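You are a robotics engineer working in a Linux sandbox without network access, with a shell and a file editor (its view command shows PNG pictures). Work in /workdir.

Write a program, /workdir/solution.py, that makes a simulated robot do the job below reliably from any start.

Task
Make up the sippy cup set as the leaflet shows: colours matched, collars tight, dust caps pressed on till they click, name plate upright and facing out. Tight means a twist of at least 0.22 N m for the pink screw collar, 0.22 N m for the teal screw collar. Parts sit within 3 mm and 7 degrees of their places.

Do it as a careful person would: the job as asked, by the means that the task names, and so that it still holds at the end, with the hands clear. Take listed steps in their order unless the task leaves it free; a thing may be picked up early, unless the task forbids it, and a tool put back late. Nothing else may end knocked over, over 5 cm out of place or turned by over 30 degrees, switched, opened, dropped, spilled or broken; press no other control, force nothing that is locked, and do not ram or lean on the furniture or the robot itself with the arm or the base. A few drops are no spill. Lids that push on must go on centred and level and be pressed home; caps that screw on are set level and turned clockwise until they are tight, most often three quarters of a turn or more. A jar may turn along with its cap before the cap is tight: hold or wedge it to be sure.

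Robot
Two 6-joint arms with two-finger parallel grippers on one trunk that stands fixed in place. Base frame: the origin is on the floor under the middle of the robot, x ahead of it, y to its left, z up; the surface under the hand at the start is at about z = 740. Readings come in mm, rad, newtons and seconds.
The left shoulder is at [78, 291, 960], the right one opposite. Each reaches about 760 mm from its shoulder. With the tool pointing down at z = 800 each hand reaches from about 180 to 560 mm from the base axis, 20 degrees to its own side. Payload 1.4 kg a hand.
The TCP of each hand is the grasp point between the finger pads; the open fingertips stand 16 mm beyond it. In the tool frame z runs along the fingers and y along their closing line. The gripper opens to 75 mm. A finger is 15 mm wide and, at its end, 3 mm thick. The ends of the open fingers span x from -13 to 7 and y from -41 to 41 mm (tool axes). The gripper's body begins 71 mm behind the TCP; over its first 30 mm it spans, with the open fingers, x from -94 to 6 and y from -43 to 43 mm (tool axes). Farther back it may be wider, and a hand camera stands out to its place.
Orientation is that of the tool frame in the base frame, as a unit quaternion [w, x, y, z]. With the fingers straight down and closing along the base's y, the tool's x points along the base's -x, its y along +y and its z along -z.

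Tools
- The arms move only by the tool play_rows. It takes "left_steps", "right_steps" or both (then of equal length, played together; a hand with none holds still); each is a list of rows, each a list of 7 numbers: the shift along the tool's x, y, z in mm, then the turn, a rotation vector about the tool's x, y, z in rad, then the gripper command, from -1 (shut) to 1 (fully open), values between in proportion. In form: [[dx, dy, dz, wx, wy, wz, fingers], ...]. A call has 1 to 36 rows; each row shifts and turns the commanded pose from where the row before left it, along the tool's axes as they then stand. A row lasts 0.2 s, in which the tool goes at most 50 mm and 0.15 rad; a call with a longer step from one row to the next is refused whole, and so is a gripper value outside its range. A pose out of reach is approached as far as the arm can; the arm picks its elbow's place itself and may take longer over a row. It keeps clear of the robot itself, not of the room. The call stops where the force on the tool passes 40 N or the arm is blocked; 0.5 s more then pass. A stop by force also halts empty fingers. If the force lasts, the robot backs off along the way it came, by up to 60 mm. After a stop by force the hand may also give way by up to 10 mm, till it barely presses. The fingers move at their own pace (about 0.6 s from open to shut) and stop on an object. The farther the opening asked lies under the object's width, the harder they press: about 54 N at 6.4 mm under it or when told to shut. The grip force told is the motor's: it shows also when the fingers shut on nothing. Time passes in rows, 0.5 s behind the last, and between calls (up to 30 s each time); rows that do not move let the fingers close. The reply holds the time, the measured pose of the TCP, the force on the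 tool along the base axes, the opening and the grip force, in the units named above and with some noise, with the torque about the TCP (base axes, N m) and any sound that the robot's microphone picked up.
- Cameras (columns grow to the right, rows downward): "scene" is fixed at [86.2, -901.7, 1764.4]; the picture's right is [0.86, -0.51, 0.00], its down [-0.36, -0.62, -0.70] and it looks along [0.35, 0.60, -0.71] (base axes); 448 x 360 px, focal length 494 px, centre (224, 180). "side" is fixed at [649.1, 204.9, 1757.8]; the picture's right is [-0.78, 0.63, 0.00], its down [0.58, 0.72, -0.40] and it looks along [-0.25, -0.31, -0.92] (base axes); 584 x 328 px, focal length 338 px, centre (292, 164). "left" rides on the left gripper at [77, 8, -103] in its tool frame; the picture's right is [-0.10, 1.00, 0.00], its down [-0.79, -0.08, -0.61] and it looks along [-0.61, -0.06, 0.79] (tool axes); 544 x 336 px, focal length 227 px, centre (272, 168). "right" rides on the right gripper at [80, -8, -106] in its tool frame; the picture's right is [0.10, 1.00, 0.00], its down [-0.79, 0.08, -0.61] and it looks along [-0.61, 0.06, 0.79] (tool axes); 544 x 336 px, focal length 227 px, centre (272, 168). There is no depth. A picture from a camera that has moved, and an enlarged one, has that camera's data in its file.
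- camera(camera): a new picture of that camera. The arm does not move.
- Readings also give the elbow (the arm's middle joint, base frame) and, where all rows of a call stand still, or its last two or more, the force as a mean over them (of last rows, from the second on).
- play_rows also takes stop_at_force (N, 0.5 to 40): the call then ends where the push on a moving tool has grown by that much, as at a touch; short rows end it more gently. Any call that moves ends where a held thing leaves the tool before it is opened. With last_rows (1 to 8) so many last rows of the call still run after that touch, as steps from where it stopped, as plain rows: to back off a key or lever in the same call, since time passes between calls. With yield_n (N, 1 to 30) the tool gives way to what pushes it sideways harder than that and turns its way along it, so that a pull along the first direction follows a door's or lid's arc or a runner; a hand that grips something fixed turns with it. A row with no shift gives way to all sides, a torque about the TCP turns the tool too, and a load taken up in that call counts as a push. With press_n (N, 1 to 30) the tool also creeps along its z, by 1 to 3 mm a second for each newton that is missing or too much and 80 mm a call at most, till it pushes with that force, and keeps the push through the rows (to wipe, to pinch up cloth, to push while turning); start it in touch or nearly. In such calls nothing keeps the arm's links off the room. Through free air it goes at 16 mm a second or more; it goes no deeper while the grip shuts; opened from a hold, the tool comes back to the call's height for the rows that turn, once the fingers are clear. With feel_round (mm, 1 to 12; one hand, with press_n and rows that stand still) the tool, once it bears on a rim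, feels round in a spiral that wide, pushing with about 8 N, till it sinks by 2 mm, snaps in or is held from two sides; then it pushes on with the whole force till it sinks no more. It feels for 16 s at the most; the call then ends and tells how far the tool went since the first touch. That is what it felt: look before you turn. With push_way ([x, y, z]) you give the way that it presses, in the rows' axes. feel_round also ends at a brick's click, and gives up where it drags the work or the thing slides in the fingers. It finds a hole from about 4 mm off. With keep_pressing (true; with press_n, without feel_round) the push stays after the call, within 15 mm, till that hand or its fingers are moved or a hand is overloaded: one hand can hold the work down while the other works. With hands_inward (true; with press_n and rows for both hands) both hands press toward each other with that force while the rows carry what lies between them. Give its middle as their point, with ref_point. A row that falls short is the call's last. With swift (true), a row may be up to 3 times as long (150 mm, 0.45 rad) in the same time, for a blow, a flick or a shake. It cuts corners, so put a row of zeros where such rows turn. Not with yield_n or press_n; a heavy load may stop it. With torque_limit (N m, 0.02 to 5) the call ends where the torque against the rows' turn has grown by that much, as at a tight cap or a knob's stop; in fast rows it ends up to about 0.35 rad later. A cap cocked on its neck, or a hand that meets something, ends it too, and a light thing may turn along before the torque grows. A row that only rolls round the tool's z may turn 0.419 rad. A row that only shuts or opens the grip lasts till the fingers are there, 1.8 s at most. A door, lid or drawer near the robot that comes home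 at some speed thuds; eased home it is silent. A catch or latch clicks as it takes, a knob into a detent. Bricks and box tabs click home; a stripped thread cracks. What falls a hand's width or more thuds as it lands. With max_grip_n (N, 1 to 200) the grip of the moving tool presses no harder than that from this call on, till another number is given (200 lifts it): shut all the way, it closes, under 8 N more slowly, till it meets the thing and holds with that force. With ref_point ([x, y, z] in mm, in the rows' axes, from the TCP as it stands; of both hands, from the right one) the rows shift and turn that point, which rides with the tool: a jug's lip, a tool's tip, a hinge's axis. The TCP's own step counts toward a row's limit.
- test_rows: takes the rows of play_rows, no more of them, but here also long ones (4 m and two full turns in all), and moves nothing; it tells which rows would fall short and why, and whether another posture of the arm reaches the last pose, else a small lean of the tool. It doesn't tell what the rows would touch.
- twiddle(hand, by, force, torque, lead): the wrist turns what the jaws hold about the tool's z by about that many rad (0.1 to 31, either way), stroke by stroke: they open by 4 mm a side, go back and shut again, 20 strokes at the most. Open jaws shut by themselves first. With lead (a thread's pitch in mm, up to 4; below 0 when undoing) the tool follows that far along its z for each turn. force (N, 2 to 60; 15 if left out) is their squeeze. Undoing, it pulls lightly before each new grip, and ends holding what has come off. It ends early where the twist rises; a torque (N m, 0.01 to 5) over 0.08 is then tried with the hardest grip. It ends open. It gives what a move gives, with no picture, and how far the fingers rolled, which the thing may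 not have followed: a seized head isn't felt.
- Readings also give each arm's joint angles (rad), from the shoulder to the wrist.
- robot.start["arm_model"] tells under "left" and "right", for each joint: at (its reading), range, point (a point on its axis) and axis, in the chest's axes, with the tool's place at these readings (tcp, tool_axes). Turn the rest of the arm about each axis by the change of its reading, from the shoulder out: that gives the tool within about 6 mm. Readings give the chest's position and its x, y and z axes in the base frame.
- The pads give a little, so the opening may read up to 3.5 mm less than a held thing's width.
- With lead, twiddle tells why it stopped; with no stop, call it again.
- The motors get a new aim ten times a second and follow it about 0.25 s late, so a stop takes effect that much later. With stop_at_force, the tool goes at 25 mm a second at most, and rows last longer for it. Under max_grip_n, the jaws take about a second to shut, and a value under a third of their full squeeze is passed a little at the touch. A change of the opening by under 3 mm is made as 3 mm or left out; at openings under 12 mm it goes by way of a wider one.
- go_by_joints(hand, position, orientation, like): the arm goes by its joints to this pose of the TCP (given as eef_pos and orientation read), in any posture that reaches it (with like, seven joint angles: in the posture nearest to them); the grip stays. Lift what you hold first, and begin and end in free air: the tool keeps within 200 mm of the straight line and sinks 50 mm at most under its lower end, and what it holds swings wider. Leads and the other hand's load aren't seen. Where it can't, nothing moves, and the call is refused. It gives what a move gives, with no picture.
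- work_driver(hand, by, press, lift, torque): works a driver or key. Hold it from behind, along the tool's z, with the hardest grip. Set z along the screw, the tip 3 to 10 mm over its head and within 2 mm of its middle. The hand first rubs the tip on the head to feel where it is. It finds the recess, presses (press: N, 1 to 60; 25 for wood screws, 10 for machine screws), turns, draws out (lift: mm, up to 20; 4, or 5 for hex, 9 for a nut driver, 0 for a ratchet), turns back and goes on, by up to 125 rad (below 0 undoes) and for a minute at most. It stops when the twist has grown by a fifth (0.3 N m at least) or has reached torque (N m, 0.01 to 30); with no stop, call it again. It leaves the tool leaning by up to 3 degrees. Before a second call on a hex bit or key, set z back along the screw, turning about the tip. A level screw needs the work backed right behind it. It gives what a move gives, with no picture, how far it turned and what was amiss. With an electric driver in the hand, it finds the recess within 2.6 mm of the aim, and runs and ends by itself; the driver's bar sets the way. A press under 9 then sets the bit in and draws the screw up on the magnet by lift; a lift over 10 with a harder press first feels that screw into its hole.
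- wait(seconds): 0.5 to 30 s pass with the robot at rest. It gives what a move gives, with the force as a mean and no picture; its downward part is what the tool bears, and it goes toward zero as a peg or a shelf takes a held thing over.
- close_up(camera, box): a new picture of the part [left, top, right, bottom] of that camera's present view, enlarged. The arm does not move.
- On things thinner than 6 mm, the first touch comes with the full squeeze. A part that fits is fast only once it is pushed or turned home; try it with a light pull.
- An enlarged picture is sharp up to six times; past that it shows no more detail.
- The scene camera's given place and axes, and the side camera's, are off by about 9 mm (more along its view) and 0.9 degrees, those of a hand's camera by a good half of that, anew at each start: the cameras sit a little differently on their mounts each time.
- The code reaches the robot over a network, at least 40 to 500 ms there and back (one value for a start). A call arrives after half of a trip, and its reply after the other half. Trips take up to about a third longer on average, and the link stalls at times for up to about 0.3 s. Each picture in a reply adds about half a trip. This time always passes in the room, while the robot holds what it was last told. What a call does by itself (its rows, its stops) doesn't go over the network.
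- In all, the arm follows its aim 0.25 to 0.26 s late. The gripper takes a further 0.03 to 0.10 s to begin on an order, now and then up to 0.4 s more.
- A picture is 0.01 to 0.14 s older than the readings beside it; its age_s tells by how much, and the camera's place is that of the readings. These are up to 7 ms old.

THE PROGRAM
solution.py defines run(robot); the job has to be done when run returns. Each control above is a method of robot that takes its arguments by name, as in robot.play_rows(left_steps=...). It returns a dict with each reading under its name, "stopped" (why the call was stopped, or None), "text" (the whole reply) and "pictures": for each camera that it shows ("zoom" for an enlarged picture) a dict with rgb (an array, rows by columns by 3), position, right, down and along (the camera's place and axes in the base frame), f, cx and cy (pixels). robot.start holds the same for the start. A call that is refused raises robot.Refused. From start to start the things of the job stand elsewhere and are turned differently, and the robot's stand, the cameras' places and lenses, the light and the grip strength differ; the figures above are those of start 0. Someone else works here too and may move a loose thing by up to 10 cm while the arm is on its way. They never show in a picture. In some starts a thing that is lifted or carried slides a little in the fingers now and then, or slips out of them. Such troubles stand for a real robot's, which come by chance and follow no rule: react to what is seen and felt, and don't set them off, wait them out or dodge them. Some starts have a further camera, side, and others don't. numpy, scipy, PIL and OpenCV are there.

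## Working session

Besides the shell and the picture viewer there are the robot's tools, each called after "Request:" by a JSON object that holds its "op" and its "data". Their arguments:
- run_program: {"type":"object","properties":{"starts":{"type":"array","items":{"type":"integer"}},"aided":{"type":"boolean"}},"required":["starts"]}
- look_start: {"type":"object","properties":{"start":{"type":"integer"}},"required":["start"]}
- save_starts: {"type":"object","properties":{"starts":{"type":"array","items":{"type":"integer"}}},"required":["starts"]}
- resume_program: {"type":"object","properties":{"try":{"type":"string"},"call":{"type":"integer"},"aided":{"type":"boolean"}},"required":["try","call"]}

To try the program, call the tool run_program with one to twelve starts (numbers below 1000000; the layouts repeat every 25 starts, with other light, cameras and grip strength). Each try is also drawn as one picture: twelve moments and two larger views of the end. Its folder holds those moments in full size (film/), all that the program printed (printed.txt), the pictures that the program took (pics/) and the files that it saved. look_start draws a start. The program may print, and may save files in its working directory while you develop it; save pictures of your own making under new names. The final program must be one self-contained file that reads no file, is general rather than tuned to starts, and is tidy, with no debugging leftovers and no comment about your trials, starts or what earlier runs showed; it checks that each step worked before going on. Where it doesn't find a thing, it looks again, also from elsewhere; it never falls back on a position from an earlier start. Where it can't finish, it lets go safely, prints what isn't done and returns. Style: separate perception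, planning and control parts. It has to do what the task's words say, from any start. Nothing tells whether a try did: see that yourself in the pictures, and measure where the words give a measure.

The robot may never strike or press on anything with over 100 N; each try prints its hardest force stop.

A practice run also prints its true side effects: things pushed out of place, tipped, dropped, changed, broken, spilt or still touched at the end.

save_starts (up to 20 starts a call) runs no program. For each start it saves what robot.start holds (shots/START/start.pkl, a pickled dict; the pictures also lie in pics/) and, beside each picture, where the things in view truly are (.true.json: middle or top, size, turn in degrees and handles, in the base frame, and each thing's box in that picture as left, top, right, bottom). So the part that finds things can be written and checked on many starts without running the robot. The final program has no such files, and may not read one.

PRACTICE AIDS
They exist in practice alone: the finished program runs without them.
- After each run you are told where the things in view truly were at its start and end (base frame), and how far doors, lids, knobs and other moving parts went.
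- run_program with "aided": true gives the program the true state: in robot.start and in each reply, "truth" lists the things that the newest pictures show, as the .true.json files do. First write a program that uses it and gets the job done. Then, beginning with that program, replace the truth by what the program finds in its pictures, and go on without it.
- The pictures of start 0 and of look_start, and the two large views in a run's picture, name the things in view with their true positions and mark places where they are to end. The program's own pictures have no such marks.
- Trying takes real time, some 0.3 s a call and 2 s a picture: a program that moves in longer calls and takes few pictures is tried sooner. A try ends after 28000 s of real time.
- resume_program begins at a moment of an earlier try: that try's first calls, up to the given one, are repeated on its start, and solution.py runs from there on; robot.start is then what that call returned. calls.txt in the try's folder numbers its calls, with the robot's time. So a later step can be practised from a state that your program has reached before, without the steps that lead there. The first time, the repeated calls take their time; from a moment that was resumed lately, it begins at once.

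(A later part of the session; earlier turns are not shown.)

Request:
{"op": "run_program", "data": {"starts": [260,261,262,288,264,265,266,267,269,270,271,272]}}

```text
start 260: the program ran to its end; ended at 1372 s after 1008 calls; force stops 0; side effects: none; picture: runs/048_start260/film.png
truly, at the start (base frame, mm): bamboo gift stand middle [486.0, -315.0, 762.0], turned -90.0 degrees; pink sippy cup middle [459.0, -105.0, 804.0], turned -99.0 degrees; pink handle ring middle [384.0, 293.0, 766.0], turned 148.0 degrees; drinking spout middle [575.0, 103.0, 758.0], turned 52.0 degrees; teal sippy cup middle [493.0, -25.0, 804.0], turned -90.0 degrees; teal handle ring middle [373.0, 39.0, 779.0], turned -90.0 degrees; drinking spout middle [561.0, 281.0, 758.0], turned -161.0 degrees; name plate middle [365.0, -385.0, 772.0], turned -90.0 degrees; pink screw collar middle [369.0, -105.0, 759.0], turned 2.0 degrees; pink dust cap middle [493.0, 60.0, 766.0], turned 90.0 degrees; teal screw collar middle [352.0, -190.0, 759.0], turned -74.0 degrees; teal dust cap middle [304.0, -346.0, 762.0], turned -39.0 degrees; black kit board middle [435.0, -115.0, 751.0], turned -90.0 degrees; wooden block middle [373.0, 39.0, 776.0], turned -90.0 degrees; wooden block middle [373.0, 187.0, 776.0], turned -90.0 degrees
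truly, at the end (base frame, mm): bamboo gift stand middle [491.0, -315.0, 762.0], turned -90.0 degrees; pink sippy cup middle [499.0, -247.0, 816.0], turned -112.0 degrees; pink handle ring middle [499.0, -246.0, 829.0], turned 91.0 degrees; drinking spout middle [499.0, -246.0, 883.0], turned 57.0 degrees; teal sippy cup middle [498.0, -383.0, 816.0], turned -133.0 degrees; teal handle ring middle [498.0, -383.0, 829.0], turned -90.0 degrees; drinking spout middle [499.0, -384.0, 883.0], turned 48.0 degrees; name plate middle [452.0, -315.0, 784.0], turned -90.0 degrees; pink screw collar middle [499.0, -247.0, 871.0], turned 165.0 degrees; pink dust cap middle [499.0, -247.0, 894.0], turned 82.0 degrees; teal screw collar middle [498.0, -383.0, 871.0], turned 66.0 degrees; teal dust cap middle [498.0, -383.0, 894.0], turned -60.0 degrees; wooden block middle [374.0, 187.0, 776.0], turned -90.0 degrees; black kit board middle [436.0, -115.0, 751.0], turned -90.0 degrees
The sippy cup set is made up.

start 261: the program ran to its end; ended at 1746 s after 1275 calls; force stops 0; side effects: none; picture: runs/048_start261/film.png
truly, at the start (base frame, mm): bamboo gift stand middle [536.0, -365.0, 762.0], turned -90.0 degrees; pink sippy cup middle [584.0, -175.0, 804.0], turned 153.0 degrees; pink handle ring middle [532.0, 219.0, 766.0], turned 4.0 degrees; drinking spout middle [636.0, 92.0, 758.0], turned -131.0 degrees; teal sippy cup middle [486.0, -117.0, 804.0], turned -163.0 degrees; teal handle ring middle [423.0, -11.0, 779.0], turned -90.0 degrees; drinking spout middle [414.0, 217.0, 763.0], turned -123.0 degrees; name plate middle [415.0, -435.0, 772.0], turned -90.0 degrees; pink screw collar middle [387.0, -128.0, 759.0], turned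 163.0 degrees; pink dust cap middle [583.0, 12.0, 766.0], turned -87.0 degrees; teal screw collar middle [391.0, -214.0, 759.0], turned 101.0 degrees; teal dust cap middle [349.0, -351.0, 757.0], turned 128.0 degrees; wooden block middle [423.0, 137.0, 776.0], turned -90.0 degrees; wooden block middle [423.0, -11.0, 776.0], turned -90.0 degrees; black kit board middle [485.0, -165.0, 751.0], turned -90.0 degrees
truly, at the end (base frame, mm): bamboo gift stand middle [542.0, -365.0, 762.0], turned -90.0 degrees; pink sippy cup middle [551.0, -297.0, 816.0], turned 126.0 degrees; pink handle ring middle [550.0, -298.0, 829.0], turned -91.0 degrees; drinking spout middle [551.0, -298.0, 883.0], turned 95.0 degrees; teal sippy cup middle [549.0, -433.0, 816.0], turned 162.0 degrees; teal handle ring middle [550.0, -433.0, 829.0], turned -88.0 degrees; drinking spout middle [548.0, -433.0, 883.0], turned 149.0 degrees; name plate middle [502.0, -364.0, 784.0], turned -90.0 degrees; pink screw collar middle [551.0, -297.0, 871.0], turned -83.0 degrees; pink dust cap middle [551.0, -297.0, 894.0], turned -114.0 degrees; teal screw collar middle [549.0, -433.0, 871.0], turned -114.0 degrees; teal dust cap middle [549.0, -433.0, 894.0], turned 108.0 degrees; wooden block middle [424.0, 137.0, 776.0], turned -90.0 degrees; black kit board middle [486.0, -165.0, 751.0], turned -90.0 degrees
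The sippy cup set is made up.

start 262: the program ran to its end; ended at 2462 s after 1443 calls; force stops 0; side effects: none; picture: runs/048_start262/film.png
truly, at the start (base frame, mm): bamboo gift stand middle [536.0, -365.0, 762.0], turned -90.0 degrees; pink sippy cup middle [543.0, -165.0, 804.0], turned -90.0 degrees; pink handle ring middle [376.0, 193.0, 770.0], turned -14.0 degrees; drinking spout middle [529.0, 224.0, 762.0], turned 118.0 degrees; teal sippy cup middle [543.0, -75.0, 804.0], turned -90.0 degrees; teal handle ring middle [423.0, -11.0, 779.0], turned -90.0 degrees; drinking spout middle [641.0, 126.0, 758.0], turned 132.0 degrees; name plate middle [415.0, -435.0, 772.0], turned -90.0 degrees; pink screw collar middle [447.0, -143.0, 759.0], turned -69.0 degrees; pink dust cap middle [566.0, 14.0, 766.0], turned 22.0 degrees; teal screw collar middle [395.0, -247.0, 759.0], turned -157.0 degrees; teal dust cap middle [364.0, -523.0, 762.0], turned 103.0 degrees; black kit board middle [485.0, -165.0, 751.0], turned -90.0 degrees; wooden block middle [423.0, -11.0, 776.0], turned -90.0 degrees; wooden block middle [423.0, 137.0, 776.0], turned -90.0 degrees
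truly, at the end (base frame, mm): bamboo gift stand middle [548.0, -365.0, 762.0], turned -91.0 degrees; pink sippy cup middle [556.0, -297.0, 816.0], turned 90.0 degrees; pink handle ring middle [555.0, -298.0, 829.0], turned -92.0 degrees; drinking spout middle [555.0, -432.0, 883.0], turned 17.0 degrees; teal sippy cup middle [555.0, -432.0, 816.0], turned -150.0 degrees; teal handle ring middle [556.0, -431.0, 829.0], turned -92.0 degrees; drinking spout middle [557.0, -297.0, 883.0], turned -119.0 degrees; name plate middle [508.0, -365.0, 784.0], turned -90.0 degrees; pink screw collar middle [556.0, -297.0, 871.0], turned -73.0 degrees; pink dust cap middle [556.0, -297.0, 894.0], turned 31.0 degrees; teal screw collar middle [555.0, -432.0, 871.0], turned -33.0 degrees; teal dust cap middle [555.0, -432.0, 894.0], turned 107.0 degrees; wooden block middle [425.0, 137.0, 776.0], turned -90.0 degrees; black kit board middle [487.0, -165.0, 751.0], turned -90.0 degrees
Taking stock: something has been moved.
The sippy cup set is made up.

start 288: the program ran to its end; ended at 1751 s after 1111 calls; force stops 0; side effects: none; picture: runs/048_start288/film.png
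truly, at the start (base frame, mm): bamboo gift stand middle [486.0, -315.0, 762.0], turned -90.0 degrees; pink sippy cup middle [476.0, -116.0, 804.0], turned 82.0 degrees; pink handle ring middle [358.0, 252.0, 770.0], turned 163.0 degrees; drinking spout middle [591.0, 213.0, 758.0], turned -155.0 degrees; teal sippy cup middle [466.0, -24.0, 804.0], turned -107.0 degrees; teal handle ring middle [373.0, 39.0, 779.0], turned -90.0 degrees; drinking spout middle [502.0, 265.0, 764.0], turned -84.0 degrees; name plate middle [365.0, -385.0, 772.0], turned -90.0 degrees; pink screw collar middle [373.0, -80.0, 759.0], turned 90.0 degrees; pink dust cap middle [471.0, 85.0, 766.0], turned 171.0 degrees; teal screw collar middle [383.0, -175.0, 759.0], turned 91.0 degrees; teal dust cap middle [385.0, -278.0, 766.0], turned -48.0 degrees; wooden block middle [373.0, 187.0, 776.0], turned -90.0 degrees; wooden block middle [373.0, 39.0, 776.0], turned -90.0 degrees; black kit board middle [435.0, -115.0, 751.0], turned -90.0 degrees; sippy cup leaflet middle [729.0, -192.0, 873.0], turned -102.0 degrees
truly, at the end (base frame, mm): bamboo gift stand middle [490.0, -315.0, 762.0], turned -90.0 degrees; pink sippy cup middle [498.0, -247.0, 816.0], turned 84.0 degrees; pink handle ring middle [498.0, -248.0, 829.0], turned 89.0 degrees; drinking spout middle [498.0, -385.0, 883.0], turned 143.0 degrees; teal sippy cup middle [498.0, -384.0, 816.0], turned -97.0 degrees; teal handle ring middle [497.0, -384.0, 829.0], turned -90.0 degrees; drinking spout middle [498.0, -247.0, 883.0], turned 135.0 degrees; name plate middle [450.0, -315.0, 784.0], turned -90.0 degrees; pink screw collar middle [498.0, -247.0, 871.0], turned -109.0 degrees; pink dust cap middle [498.0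, -247.0, 894.0], turned 178.0 degrees; teal screw collar middle [498.0, -384.0, 871.0], turned -52.0 degrees; teal dust cap middle [498.0, -384.0, 894.0], turned -46.0 degrees; wooden block middle [374.0, 187.0, 776.0], turned -90.0 degrees
The sippy cup set is made up.

start 264: the program ran to its end; ended at 1760 s after 1320 calls; force stops 0; side effects: none; picture: runs/048_start264/film.png
truly, at the start (base frame, mm): bamboo gift stand middle [535.0, -265.0, 762.0], turned -90.0 degrees; pink sippy cup middle [520.0, -67.0, 804.0], turned -78.0 degrees; pink handle ring middle [495.0, 308.0, 770.0], turned -56.0 degrees; drinking spout middle [623.0, 293.0, 758.0], turned -121.0 degrees; teal sippy cup middle [661.0, 21.0, 785.0], turned -95.0 degrees; teal handle ring middle [423.0, 89.0, 779.0], turned -90.0 degrees; drinking spout middle [350.0, 200.0, 758.0], turned -175.0 degrees; name plate middle [415.0, -335.0, 772.0], turned -90.0 degrees; pink screw collar middle [423.0, -30.0, 759.0], turned 90.0 degrees; pink dust cap middle [587.0, 112.0, 766.0], turned -159.0 degrees; teal screw collar middle [423.0, -120.0, 759.0], turned 90.0 degrees; teal dust cap middle [391.0, -251.0, 766.0], turned 1.0 degrees; wooden block middle [423.0, 89.0, 776.0], turned -90.0 degrees; wooden block middle [423.0, 237.0, 776.0], turned -90.0 degrees; black kit board middle [485.0, -65.0, 751.0], turned -90.0 degrees
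truly, at the end (base frame, mm): bamboo gift stand middle [544.0, -263.0, 762.0], turned -90.0 degrees; pink sippy cup middle [552.0, -195.0, 816.0], turned -127.0 degrees; pink handle ring middle [551.0, -195.0, 829.0], turned 89.0 degrees; drinking spout middle [551.0, -194.0, 883.0], turned 127.0 degrees; teal sippy cup middle [551.0, -332.0, 816.0], turned 174.0 degrees; teal handle ring middle [550.0, -332.0, 829.0], turned -90.0 degrees; drinking spout middle [551.0, -332.0, 883.0], turned 159.0 degrees; name plate middle [503.0, -264.0, 784.0], turned -90.0 degrees; pink screw collar middle [552.0, -195.0, 871.0], turned -164.0 degrees; pink dust cap middle [552.0, -195.0, 894.0], turned -132.0 degrees; teal screw collar middle [551.0, -332.0, 871.0], turned -128.0 degrees; teal dust cap middle [551.0, -332.0, 894.0], turned -32.0 degrees; wooden block middle [424.0, 237.0, 776.0], turned -90.0 degrees; wooden block middle [424.0, 89.0, 776.0], turned -90.0 degrees
Taking stock: the pink ring is not where it should be.
The sippy cup set is made up.

start 265: the program ran to its end; ended at 1651 s after 1058 calls; force stops 0; side effects: none; picture: runs/048_start265/film.png
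truly, at the start (base frame, mm): bamboo gift stand middle [436.0, -365.0, 762.0], turned -90.0 degrees; pink sippy cup middle [490.0, -173.0, 804.0], turned -25.0 degrees; pink handle ring middle [270.0, 152.0, 758.0], turned -122.0 degrees; drinking spout middle [529.0, 47.0, 758.0], turned -54.0 degrees; teal sippy cup middle [443.0, -75.0, 804.0], turned -90.0 degrees; teal handle ring middle [323.0, -11.0, 779.0], turned -90.0 degrees; drinking spout middle [419.0, 151.0, 767.0], turned 171.0 degrees; name plate middle [315.0, -435.0, 772.0], turned -90.0 degrees; pink screw collar middle [383.0, -162.0, 759.0], turned -71.0 degrees; pink dust cap middle [404.0, 15.0, 766.0], turned 87.0 degrees; teal screw collar middle [301.0, -223.0, 759.0], turned -171.0 degrees; teal dust cap middle [266.0, -476.0, 764.0], turned 7.0 degrees; wooden block middle [323.0, -11.0, 776.0], turned -90.0 degrees; wooden block middle [323.0, 137.0, 776.0], turned -90.0 degrees; black kit board middle [385.0, -165.0, 751.0], turned -90.0 degrees; sippy cup leaflet middle [719.0, -221.0, 873.0], turned -94.0 degrees
truly, at the end (base frame, mm): bamboo gift stand middle [442.0, -365.0, 762.0], turned -90.0 degrees; pink sippy cup middle [449.0, -297.0, 816.0], turned -87.0 degrees; pink handle ring middle [449.0, -298.0, 829.0], turned 93.0 degrees; drinking spout middle [449.0, -433.0, 883.0], turned -99.0 degrees; teal sippy cup middle [449.0, -433.0, 816.0], turned -144.0 degrees; teal handle ring middle [450.0, -433.0, 829.0], turned -90.0 degrees; drinking spout middle [449.0, -297.0, 883.0], turned 115.0 degrees; name plate middle [400.0, -364.0, 784.0], turned -90.0 degrees; pink screw collar middle [449.0, -297.0, 871.0], turned 61.0 degrees; pink dust cap middle [449.0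, -297.0, 894.0], turned 32.0 degrees; teal screw collar middle [449.0, -433.0, 871.0], turned -40.0 degrees; teal dust cap middle [449.0, -433.0, 894.0], turned 15.0 degrees; wooden block middle [324.0, 137.0, 776.0], turned -90.0 degrees; black kit board middle [386.0, -165.0, 751.0], turned -90.0 degrees; towel basket middle [585.0, 440.0, 775.0], turned -90.0 degrees; dishtowel middle [612.0, 427.0, 765.0], its own corners [[615.0, 556.0, 745.0], [543.0, 418.0, 747.0], [672.0, 312.0, 745.0], [675.0, 440.0, 761.0]], 22% lying open
Taking stock: something has been moved.
The sippy cup set is made up.

start 266: the program ran to its end; ended at 1745 s after 1226 calls; force stops 0; side effects: none; picture: runs/048_start266/film.png
truly, at the start (base frame, mm): bamboo gift stand middle [536.0, -365.0, 762.0], turned -90.0 degrees; pink sippy cup middle [543.0, -165.0, 804.0], turned -90.0 degrees; pink handle ring middle [419.0, 231.0, 770.0], turned 61.0 degrees; drinking spout middle [588.0, 190.0, 767.0], turned 85.0 degrees; teal sippy cup middle [561.0, -75.0, 804.0], turned -24.0 degrees; teal handle ring middle [423.0, -11.0, 779.0], turned -90.0 degrees; drinking spout middle [570.0, 96.0, 767.0], turned -176.0 degrees; name plate middle [415.0, -435.0, 772.0], turned -90.0 degrees; pink screw collar middle [423.0, -130.0, 759.0], turned 90.0 degrees; pink dust cap middle [592.0, 17.0, 766.0], turned -12.0 degrees; teal screw collar middle [402.0, -207.0, 759.0], turned 4.0 degrees; teal dust cap middle [349.0, -470.0, 757.0], turned -58.0 degrees; black kit board middle [485.0, -165.0, 751.0], turned -90.0 degrees; wooden block middle [423.0, 137.0, 776.0], turned -90.0 degrees; wooden block middle [423.0, -11.0, 776.0], turned -90.0 degrees
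truly, at the end (base frame, mm): bamboo gift stand middle [544.0, -364.0, 762.0], turned -90.0 degrees; pink sippy cup middle [552.0, -296.0, 816.0], turned -113.0 degrees; pink handle ring middle [553.0, -296.0, 829.0], turned -91.0 degrees; drinking spout middle [552.0, -295.0, 883.0], turned 12.0 degrees; teal sippy cup middle [550.0, -432.0, 816.0], turned -60.0 degrees; teal handle ring middle [550.0, -431.0, 829.0], turned -89.0 degrees; drinking spout middle [550.0, -431.0, 883.0], turned 124.0 degrees; name plate middle [504.0, -363.0, 784.0], turned -90.0 degrees; pink screw collar middle [552.0, -296.0, 871.0], turned -117.0 degrees; pink dust cap middle [552.0, -296.0, 894.0], turned -21.0 degrees; teal screw collar middle [550.0, -432.0, 871.0], turned 115.0 degrees; teal dust cap middle [550.0, -432.0, 894.0], turned -52.0 degrees; wooden block middle [424.0, 137.0, 776.0], turned -90.0 degrees; black kit board middle [487.0, -165.0, 751.0], turned -90.0 degrees
Taking stock: the pink collar is not where it should be.
The sippy cup set is made up.

start 267: the program ran to its end; ended at 1551 s after 1261 calls; force stops 0; side effects: none; picture: runs/048_start267/film.png
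truly, at the start (base frame, mm): bamboo gift stand middle [536.0, -365.0, 762.0], turned -90.0 degrees; pink sippy cup middle [543.0, -165.0, 804.0], turned -90.0 degrees; pink handle ring middle [414.0, 214.0, 766.0], turned -178.0 degrees; drinking spout middle [643.0, 140.0, 758.0], turned -20.0 degrees; teal sippy cup middle [569.0, -76.0, 804.0], turned -11.0 degrees; teal handle ring middle [423.0, -11.0, 779.0], turned -90.0 degrees; drinking spout middle [526.0, 151.0, 767.0], turned -119.0 degrees; name plate middle [415.0, -435.0, 772.0], turned -90.0 degrees; pink screw collar middle [386.0, -116.0, 759.0], turned -99.0 degrees; pink dust cap middle [499.0, 10.0, 766.0], turned -38.0 degrees; teal screw collar middle [391.0, -219.0, 759.0], turned 60.0 degrees; teal dust cap middle [350.0, -367.0, 761.0], turned -13.0 degrees; wooden block middle [423.0, -11.0, 776.0], turned -90.0 degrees; black kit board middle [485.0, -165.0, 751.0], turned -90.0 degrees; wooden block middle [423.0, 137.0, 776.0], turned -90.0 degrees
truly, at the end (base frame, mm): bamboo gift stand middle [543.0, -364.0, 762.0], turned -90.0 degrees; pink sippy cup middle [551.0, -297.0, 816.0], turned -106.0 degrees; pink handle ring middle [551.0, -297.0, 829.0], turned 89.0 degrees; drinking spout middle [550.0, -297.0, 883.0], turned -106.0 degrees; teal sippy cup middle [551.0, -433.0, 816.0], turned -17.0 degrees; teal handle ring middle [550.0, -433.0, 829.0], turned -88.0 degrees; drinking spout middle [550.0, -433.0, 883.0], turned -174.0 degrees; name plate middle [503.0, -363.0, 784.0], turned -90.0 degrees; pink screw collar middle [551.0, -297.0, 871.0], turned 49.0 degrees; pink dust cap middle [551.0, -297.0, 894.0], turned -65.0 degrees; teal screw collar middle [551.0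, -433.0, 871.0], turned -158.0 degrees; teal dust cap middle [551.0, -433.0, 894.0], turned -148.0 degrees; wooden block middle [424.0, 137.0, 776.0], turned -90.0 degrees; black kit board middle [487.0, -165.0, 751.0], turned -90.0 degrees
The sippy cup set is made up.

start 269: the program ran to its end; ended at 1641 s after 1252 calls; force stops 0; side effects: none; picture: runs/048_start269/film.png
truly, at the start (base frame, mm): bamboo gift stand middle [536.0, -215.0, 762.0], turned -90.0 degrees; pink sippy cup middle [543.0, -15.0, 804.0], turned -90.0 degrees; pink handle ring middle [351.0, 345.0, 770.0], turned 8.0 degrees; drinking spout middle [642.0, 301.0, 758.0], turned 41.0 degrees; teal sippy cup middle [529.0, 74.0, 804.0], turned 90.0 degrees; teal handle ring middle [423.0, 139.0, 779.0], turned -90.0 degrees; drinking spout middle [494.0, 395.0, 758.0], turned -167.0 degrees; name plate middle [415.0, -285.0, 772.0], turned -90.0 degrees; pink screw collar middle [423.0, 20.0, 759.0], turned 90.0 degrees; pink dust cap middle [609.0, 135.0, 763.0], turned -10.0 degrees; teal screw collar middle [422.0, -55.0, 759.0], turned 82.0 degrees; teal dust cap middle [357.0, -152.0, 762.0], turned -72.0 degrees; wooden block middle [423.0, 139.0, 776.0], turned -90.0 degrees; wooden block middle [423.0, 287.0, 776.0], turned -90.0 degrees; black kit board middle [485.0, -15.0, 751.0], turned -90.0 degrees
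truly, at the end (base frame, mm): bamboo gift stand middle [542.0, -213.0, 762.0], turned -90.0 degrees; pink sippy cup middle [551.0, -145.0, 816.0], turned -82.0 degrees; pink handle ring middle [551.0, -145.0, 829.0], turned -93.0 degrees; drinking spout middle [551.0, -144.0, 883.0], turned -23.0 degrees; teal sippy cup middle [550.0, -281.0, 816.0], turned 73.0 degrees; teal handle ring middle [550.0, -282.0, 829.0], turned -91.0 degrees; drinking spout middle [550.0, -281.0, 883.0], turned 119.0 degrees; name plate middle [502.0, -213.0, 784.0], turned -90.0 degrees; pink screw collar middle [551.0, -145.0, 871.0], turned -122.0 degrees; pink dust cap middle [551.0, -145.0, 894.0], turned -33.0 degrees; teal screw collar middle [550.0, -281.0, 871.0], turned -149.0 degrees; teal dust cap middle [550.0, -281.0, 894.0], turned -60.0 degrees; wooden block middle [424.0, 287.0, 776.0], turned -90.0 degrees; wooden block middle [424.0, 139.0, 776.0], turned -90.0 degrees
Taking stock: the teal cap cannot be set down as it is held.
The sippy cup set is made up.

start 270: the program ran to its end; ended at 1929 s after 1337 calls; force stops 0; side effects: none; picture: runs/048_start270/film.png
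truly, at the start (base frame, mm): bamboo gift stand middle [536.0, -265.0, 762.0], turned -90.0 degrees; pink sippy cup middle [559.0, -95.0, 804.0], turned 90.0 degrees; pink handle ring middle [409.0, 332.0, 770.0], turned -54.0 degrees; drinking spout middle [571.0, 279.0, 767.0], turned 53.0 degrees; teal sippy cup middle [571.0, 20.0, 804.0], turned 137.0 degrees; teal handle ring middle [423.0, 89.0, 779.0], turned -90.0 degrees; drinking spout middle [587.0, 193.0, 767.0], turned 143.0 degrees; name plate middle [415.0, -335.0, 772.0], turned -90.0 degrees; pink screw collar middle [452.0, -40.0, 759.0], turned -178.0 degrees; pink dust cap middle [510.0, 125.0, 766.0], turned -5.0 degrees; teal screw collar middle [423.0, -120.0, 759.0], turned 90.0 degrees; teal dust cap middle [357.0, -414.0, 762.0], turned 152.0 degrees; wooden block middle [423.0, 89.0, 776.0], turned -90.0 degrees; wooden block middle [423.0, 237.0, 776.0], turned -90.0 degrees; black kit board middle [485.0, -65.0, 751.0], turned -90.0 degrees
truly, at the end (base frame, mm): bamboo gift stand middle [545.0, -263.0, 762.0], turned -91.0 degrees; pink sippy cup middle [554.0, -195.0, 816.0], turned 70.0 degrees; pink handle ring middle [555.0, -195.0, 829.0], turned -88.0 degrees; drinking spout middle [550.0, -332.0, 883.0], turned 7.0 degrees; teal sippy cup middle [551.0, -332.0, 816.0], turned 146.0 degrees; teal handle ring middle [550.0, -333.0, 829.0], turned -93.0 degrees; drinking spout middle [553.0, -195.0, 883.0], turned 92.0 degrees; name plate middle [504.0, -263.0, 784.0], turned -90.0 degrees; pink screw collar middle [554.0, -195.0, 871.0], turned -44.0 degrees; pink dust cap middle [554.0, -195.0, 894.0], turned -8.0 degrees; teal screw collar middle [551.0, -332.0,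 871.0], turned -115.0 degrees; teal dust cap middle [551.0, -332.0, 894.0], turned 160.0 degrees; wooden block middle [424.0, 237.0, 776.0], turned -90.0 degrees; wooden block middle [425.0, 89.0, 776.0], turned -90.0 degrees
Taking stock: something has been moved.
Taking stock: something has been moved.
The sippy cup set is made up.

start 271: the program ran to its end; ended at 1629 s after 1175 calls; force stops 0; side effects: none; picture: runs/048_start271/film.png
truly, at the start (base frame, mm): bamboo gift stand middle [536.0, -165.0, 762.0], turned -90.0 degrees; pink sippy cup middle [510.0, 37.0, 804.0], turned -1.0 degrees; pink handle ring middle [384.0, 400.0, 766.0], turned -164.0 degrees; drinking spout middle [530.0, 307.0, 767.0], turned 92.0 degrees; teal sippy cup middle [585.0, 126.0, 804.0], turned 13.0 degrees; teal handle ring middle [423.0, 189.0, 779.0], turned -90.0 degrees; drinking spout middle [608.0, 292.0, 763.0], turned 111.0 degrees; name plate middle [415.0, -235.0, 772.0], turned -90.0 degrees; pink screw collar middle [423.0, 70.0, 759.0], turned 90.0 degrees; pink dust cap middle [503.0, 235.0, 766.0], turned 16.0 degrees; teal screw collar middle [423.0, -20.0, 759.0], turned 90.0 degrees; teal dust cap middle [368.0, -130.0, 765.0], turned 142.0 degrees; wooden block middle [423.0, 189.0, 776.0], turned -90.0 degrees; wooden block middle [423.0, 337.0, 776.0], turned -90.0 degrees; black kit board middle [485.0, 35.0, 751.0], turned -90.0 degrees
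truly, at the end (base frame, mm): bamboo gift stand middle [544.0, -162.0, 762.0], turned -90.0 degrees; pink sippy cup middle [553.0, -94.0, 816.0], turned -61.0 degrees; pink handle ring middle [553.0, -93.0, 829.0], turned 90.0 degrees; drinking spout middle [552.0, -231.0, 883.0], turned 56.0 degrees; teal sippy cup middle [551.0, -230.0, 816.0], turned -24.0 degrees; teal handle ring middle [551.0, -231.0, 829.0], turned -91.0 degrees; drinking spout middle [553.0, -93.0, 883.0], turned 1.0 degrees; name plate middle [504.0, -162.0, 784.0], turned -90.0 degrees; pink screw collar middle [553.0, -94.0, 871.0], turned -153.0 degrees; pink dust cap middle [553.0, -94.0, 894.0], turned 66.0 degrees; teal screw collar middle [551.0, -230.0, 871.0], turned -112.0 degrees; teal dust cap middle [551.0, -230.0, 894.0], turned 22.0 degrees; wooden block middle [424.0, 338.0, 776.0], turned -90.0 degrees; wooden block middle [424.0, 190.0, 776.0], turned -90.0 degrees
The sippy cup set is made up.

start 272: the program ran to its end; ended at 1385 s after 994 calls; force stops 0; side effects: none; picture: runs/048_start272/film.png
truly, at the start (base frame, mm): bamboo gift stand middle [486.0, -365.0, 762.0], turned -90.0 degrees; pink sippy cup middle [470.0, -171.0, 804.0], turned 111.0 degrees; pink handle ring middle [488.0, 197.0, 770.0], turned -29.0 degrees; drinking spout middle [585.0, 67.0, 758.0], turned 140.0 degrees; teal sippy cup middle [532.0, -82.0, 804.0], turned 160.0 degrees; teal handle ring middle [373.0, -11.0, 779.0], turned -90.0 degrees; drinking spout middle [493.0, 89.0, 767.0], turned -90.0 degrees; name plate middle [365.0, -435.0, 772.0], turned -90.0 degrees; pink screw collar middle [369.0, -140.0, 759.0], turned 74.0 degrees;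 pink dust cap middle [490.0, 26.0, 766.0], turned -169.0 degrees; teal screw collar middle [373.0, -220.0, 759.0], turned 90.0 degrees; teal dust cap middle [373.0, -305.0, 766.0], turned 90.0 degrees; black kit board middle [435.0, -165.0, 751.0], turned -90.0 degrees; wooden block middle [373.0, -11.0, 776.0], turned -90.0 degrees; wooden block middle [373.0, 137.0, 776.0], turned -90.0 degrees; towel basket middle [635.0, 440.0, 775.0], turned -90.0 degrees
truly, at the end (base frame, mm): bamboo gift stand middle [493.0, -366.0, 762.0], turned -91.0 degrees; pink sippy cup middle [501.0, -298.0, 816.0], turned -84.0 degrees; pink handle ring middle [501.0, -298.0, 829.0], turned 89.0 degrees; drinking spout middle [501.0, -298.0, 883.0], turned -34.0 degrees; teal sippy cup middle [499.0, -434.0, 816.0], turned 180.0 degrees; teal handle ring middle [500.0, -435.0, 829.0], turned -91.0 degrees; drinking spout middle [499.0, -434.0, 883.0], turned -118.0 degrees; name plate middle [452.0, -365.0, 784.0], turned -91.0 degrees; pink screw collar middle [501.0, -298.0, 871.0], turned 51.0 degrees; pink dust cap middle [501.0, -298.0, 894.0], turned 155.0 degrees; teal screw collar middle [499.0, -434.0, 871.0], turned -132.0 degrees; teal dust cap middle [499.0, -434.0, 894.0], turned 73.0 degrees; wooden block middle [374.0, 137.0, 776.0], turned -90.0 degrees; black kit board middle [436.0, -165.0, 751.0], turned -90.0 degrees
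The sippy cup set is made up.
```

```bash
cd /workdir; md5sum solution.py tmp/solution_v13.py runs/043_start248/solution.py runs/048_start272/solution.py; ls runs/043_start250/film
```

```text
728ad127f81e3b34e31f7ebb97daf3b2  solution.py
728ad127f81e3b34e31f7ebb97daf3b2  tmp/solution_v13.py
728ad127f81e3b34e31f7ebb97daf3b2  runs/043_start248/solution.py
728ad127f81e3b34e31f7ebb97daf3b2  runs/048_start272/solution.py
00_0s.png
01_41s.png
02_125s.png
03_182s.png
04_250s.png
05_409s.png
06_561s.png
07_850s.png
08_995s.png
09_1170s.png
10_1443s.png
11_1645s.png
```

View /workdir/runs/043_start250/film.png

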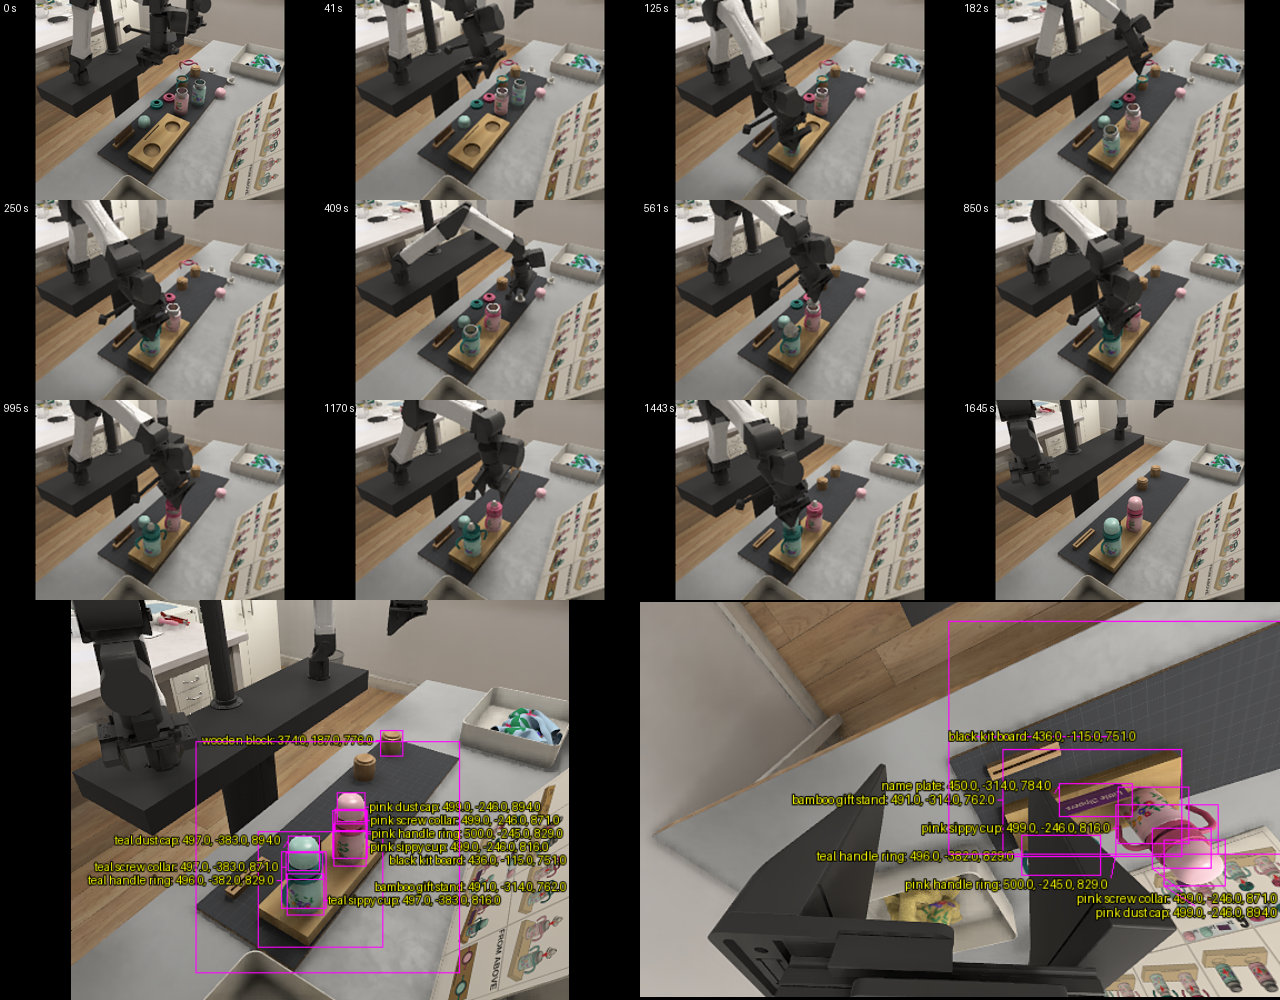

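```bash
cd /workdir && md5sum solution.py tmp/solution_v13.py && python3 -m py_compile solution.py && echo compiled && wc -l solution.py && grep -nE "open\(|pickle|np\.load|imread|imwrite|truth|\.save\(" solution.py | head
```

```text
728ad127f81e3b34e31f7ebb97daf3b2  solution.py
728ad127f81e3b34e31f7ebb97daf3b2  tmp/solution_v13.py
compiled
2624 solution.py
909:    """Learns the gap between an arm's readings and the truth from located pictures. All places count from the board.
1329:    The plate is seen edge on, so that a slot behind it and many far poses fit about as well as the truth.
1752:        """How far the hand stays from the robot's trunk, both in truth and as its motors read."""
2119:    def open(self, gap=OPENING):
2127:        self.open(min(gap, (self.arm.jaws + 1) / 2 * OPENING))
2129:        self.open(gap)
2163:            self.open(grasp.opening)
```

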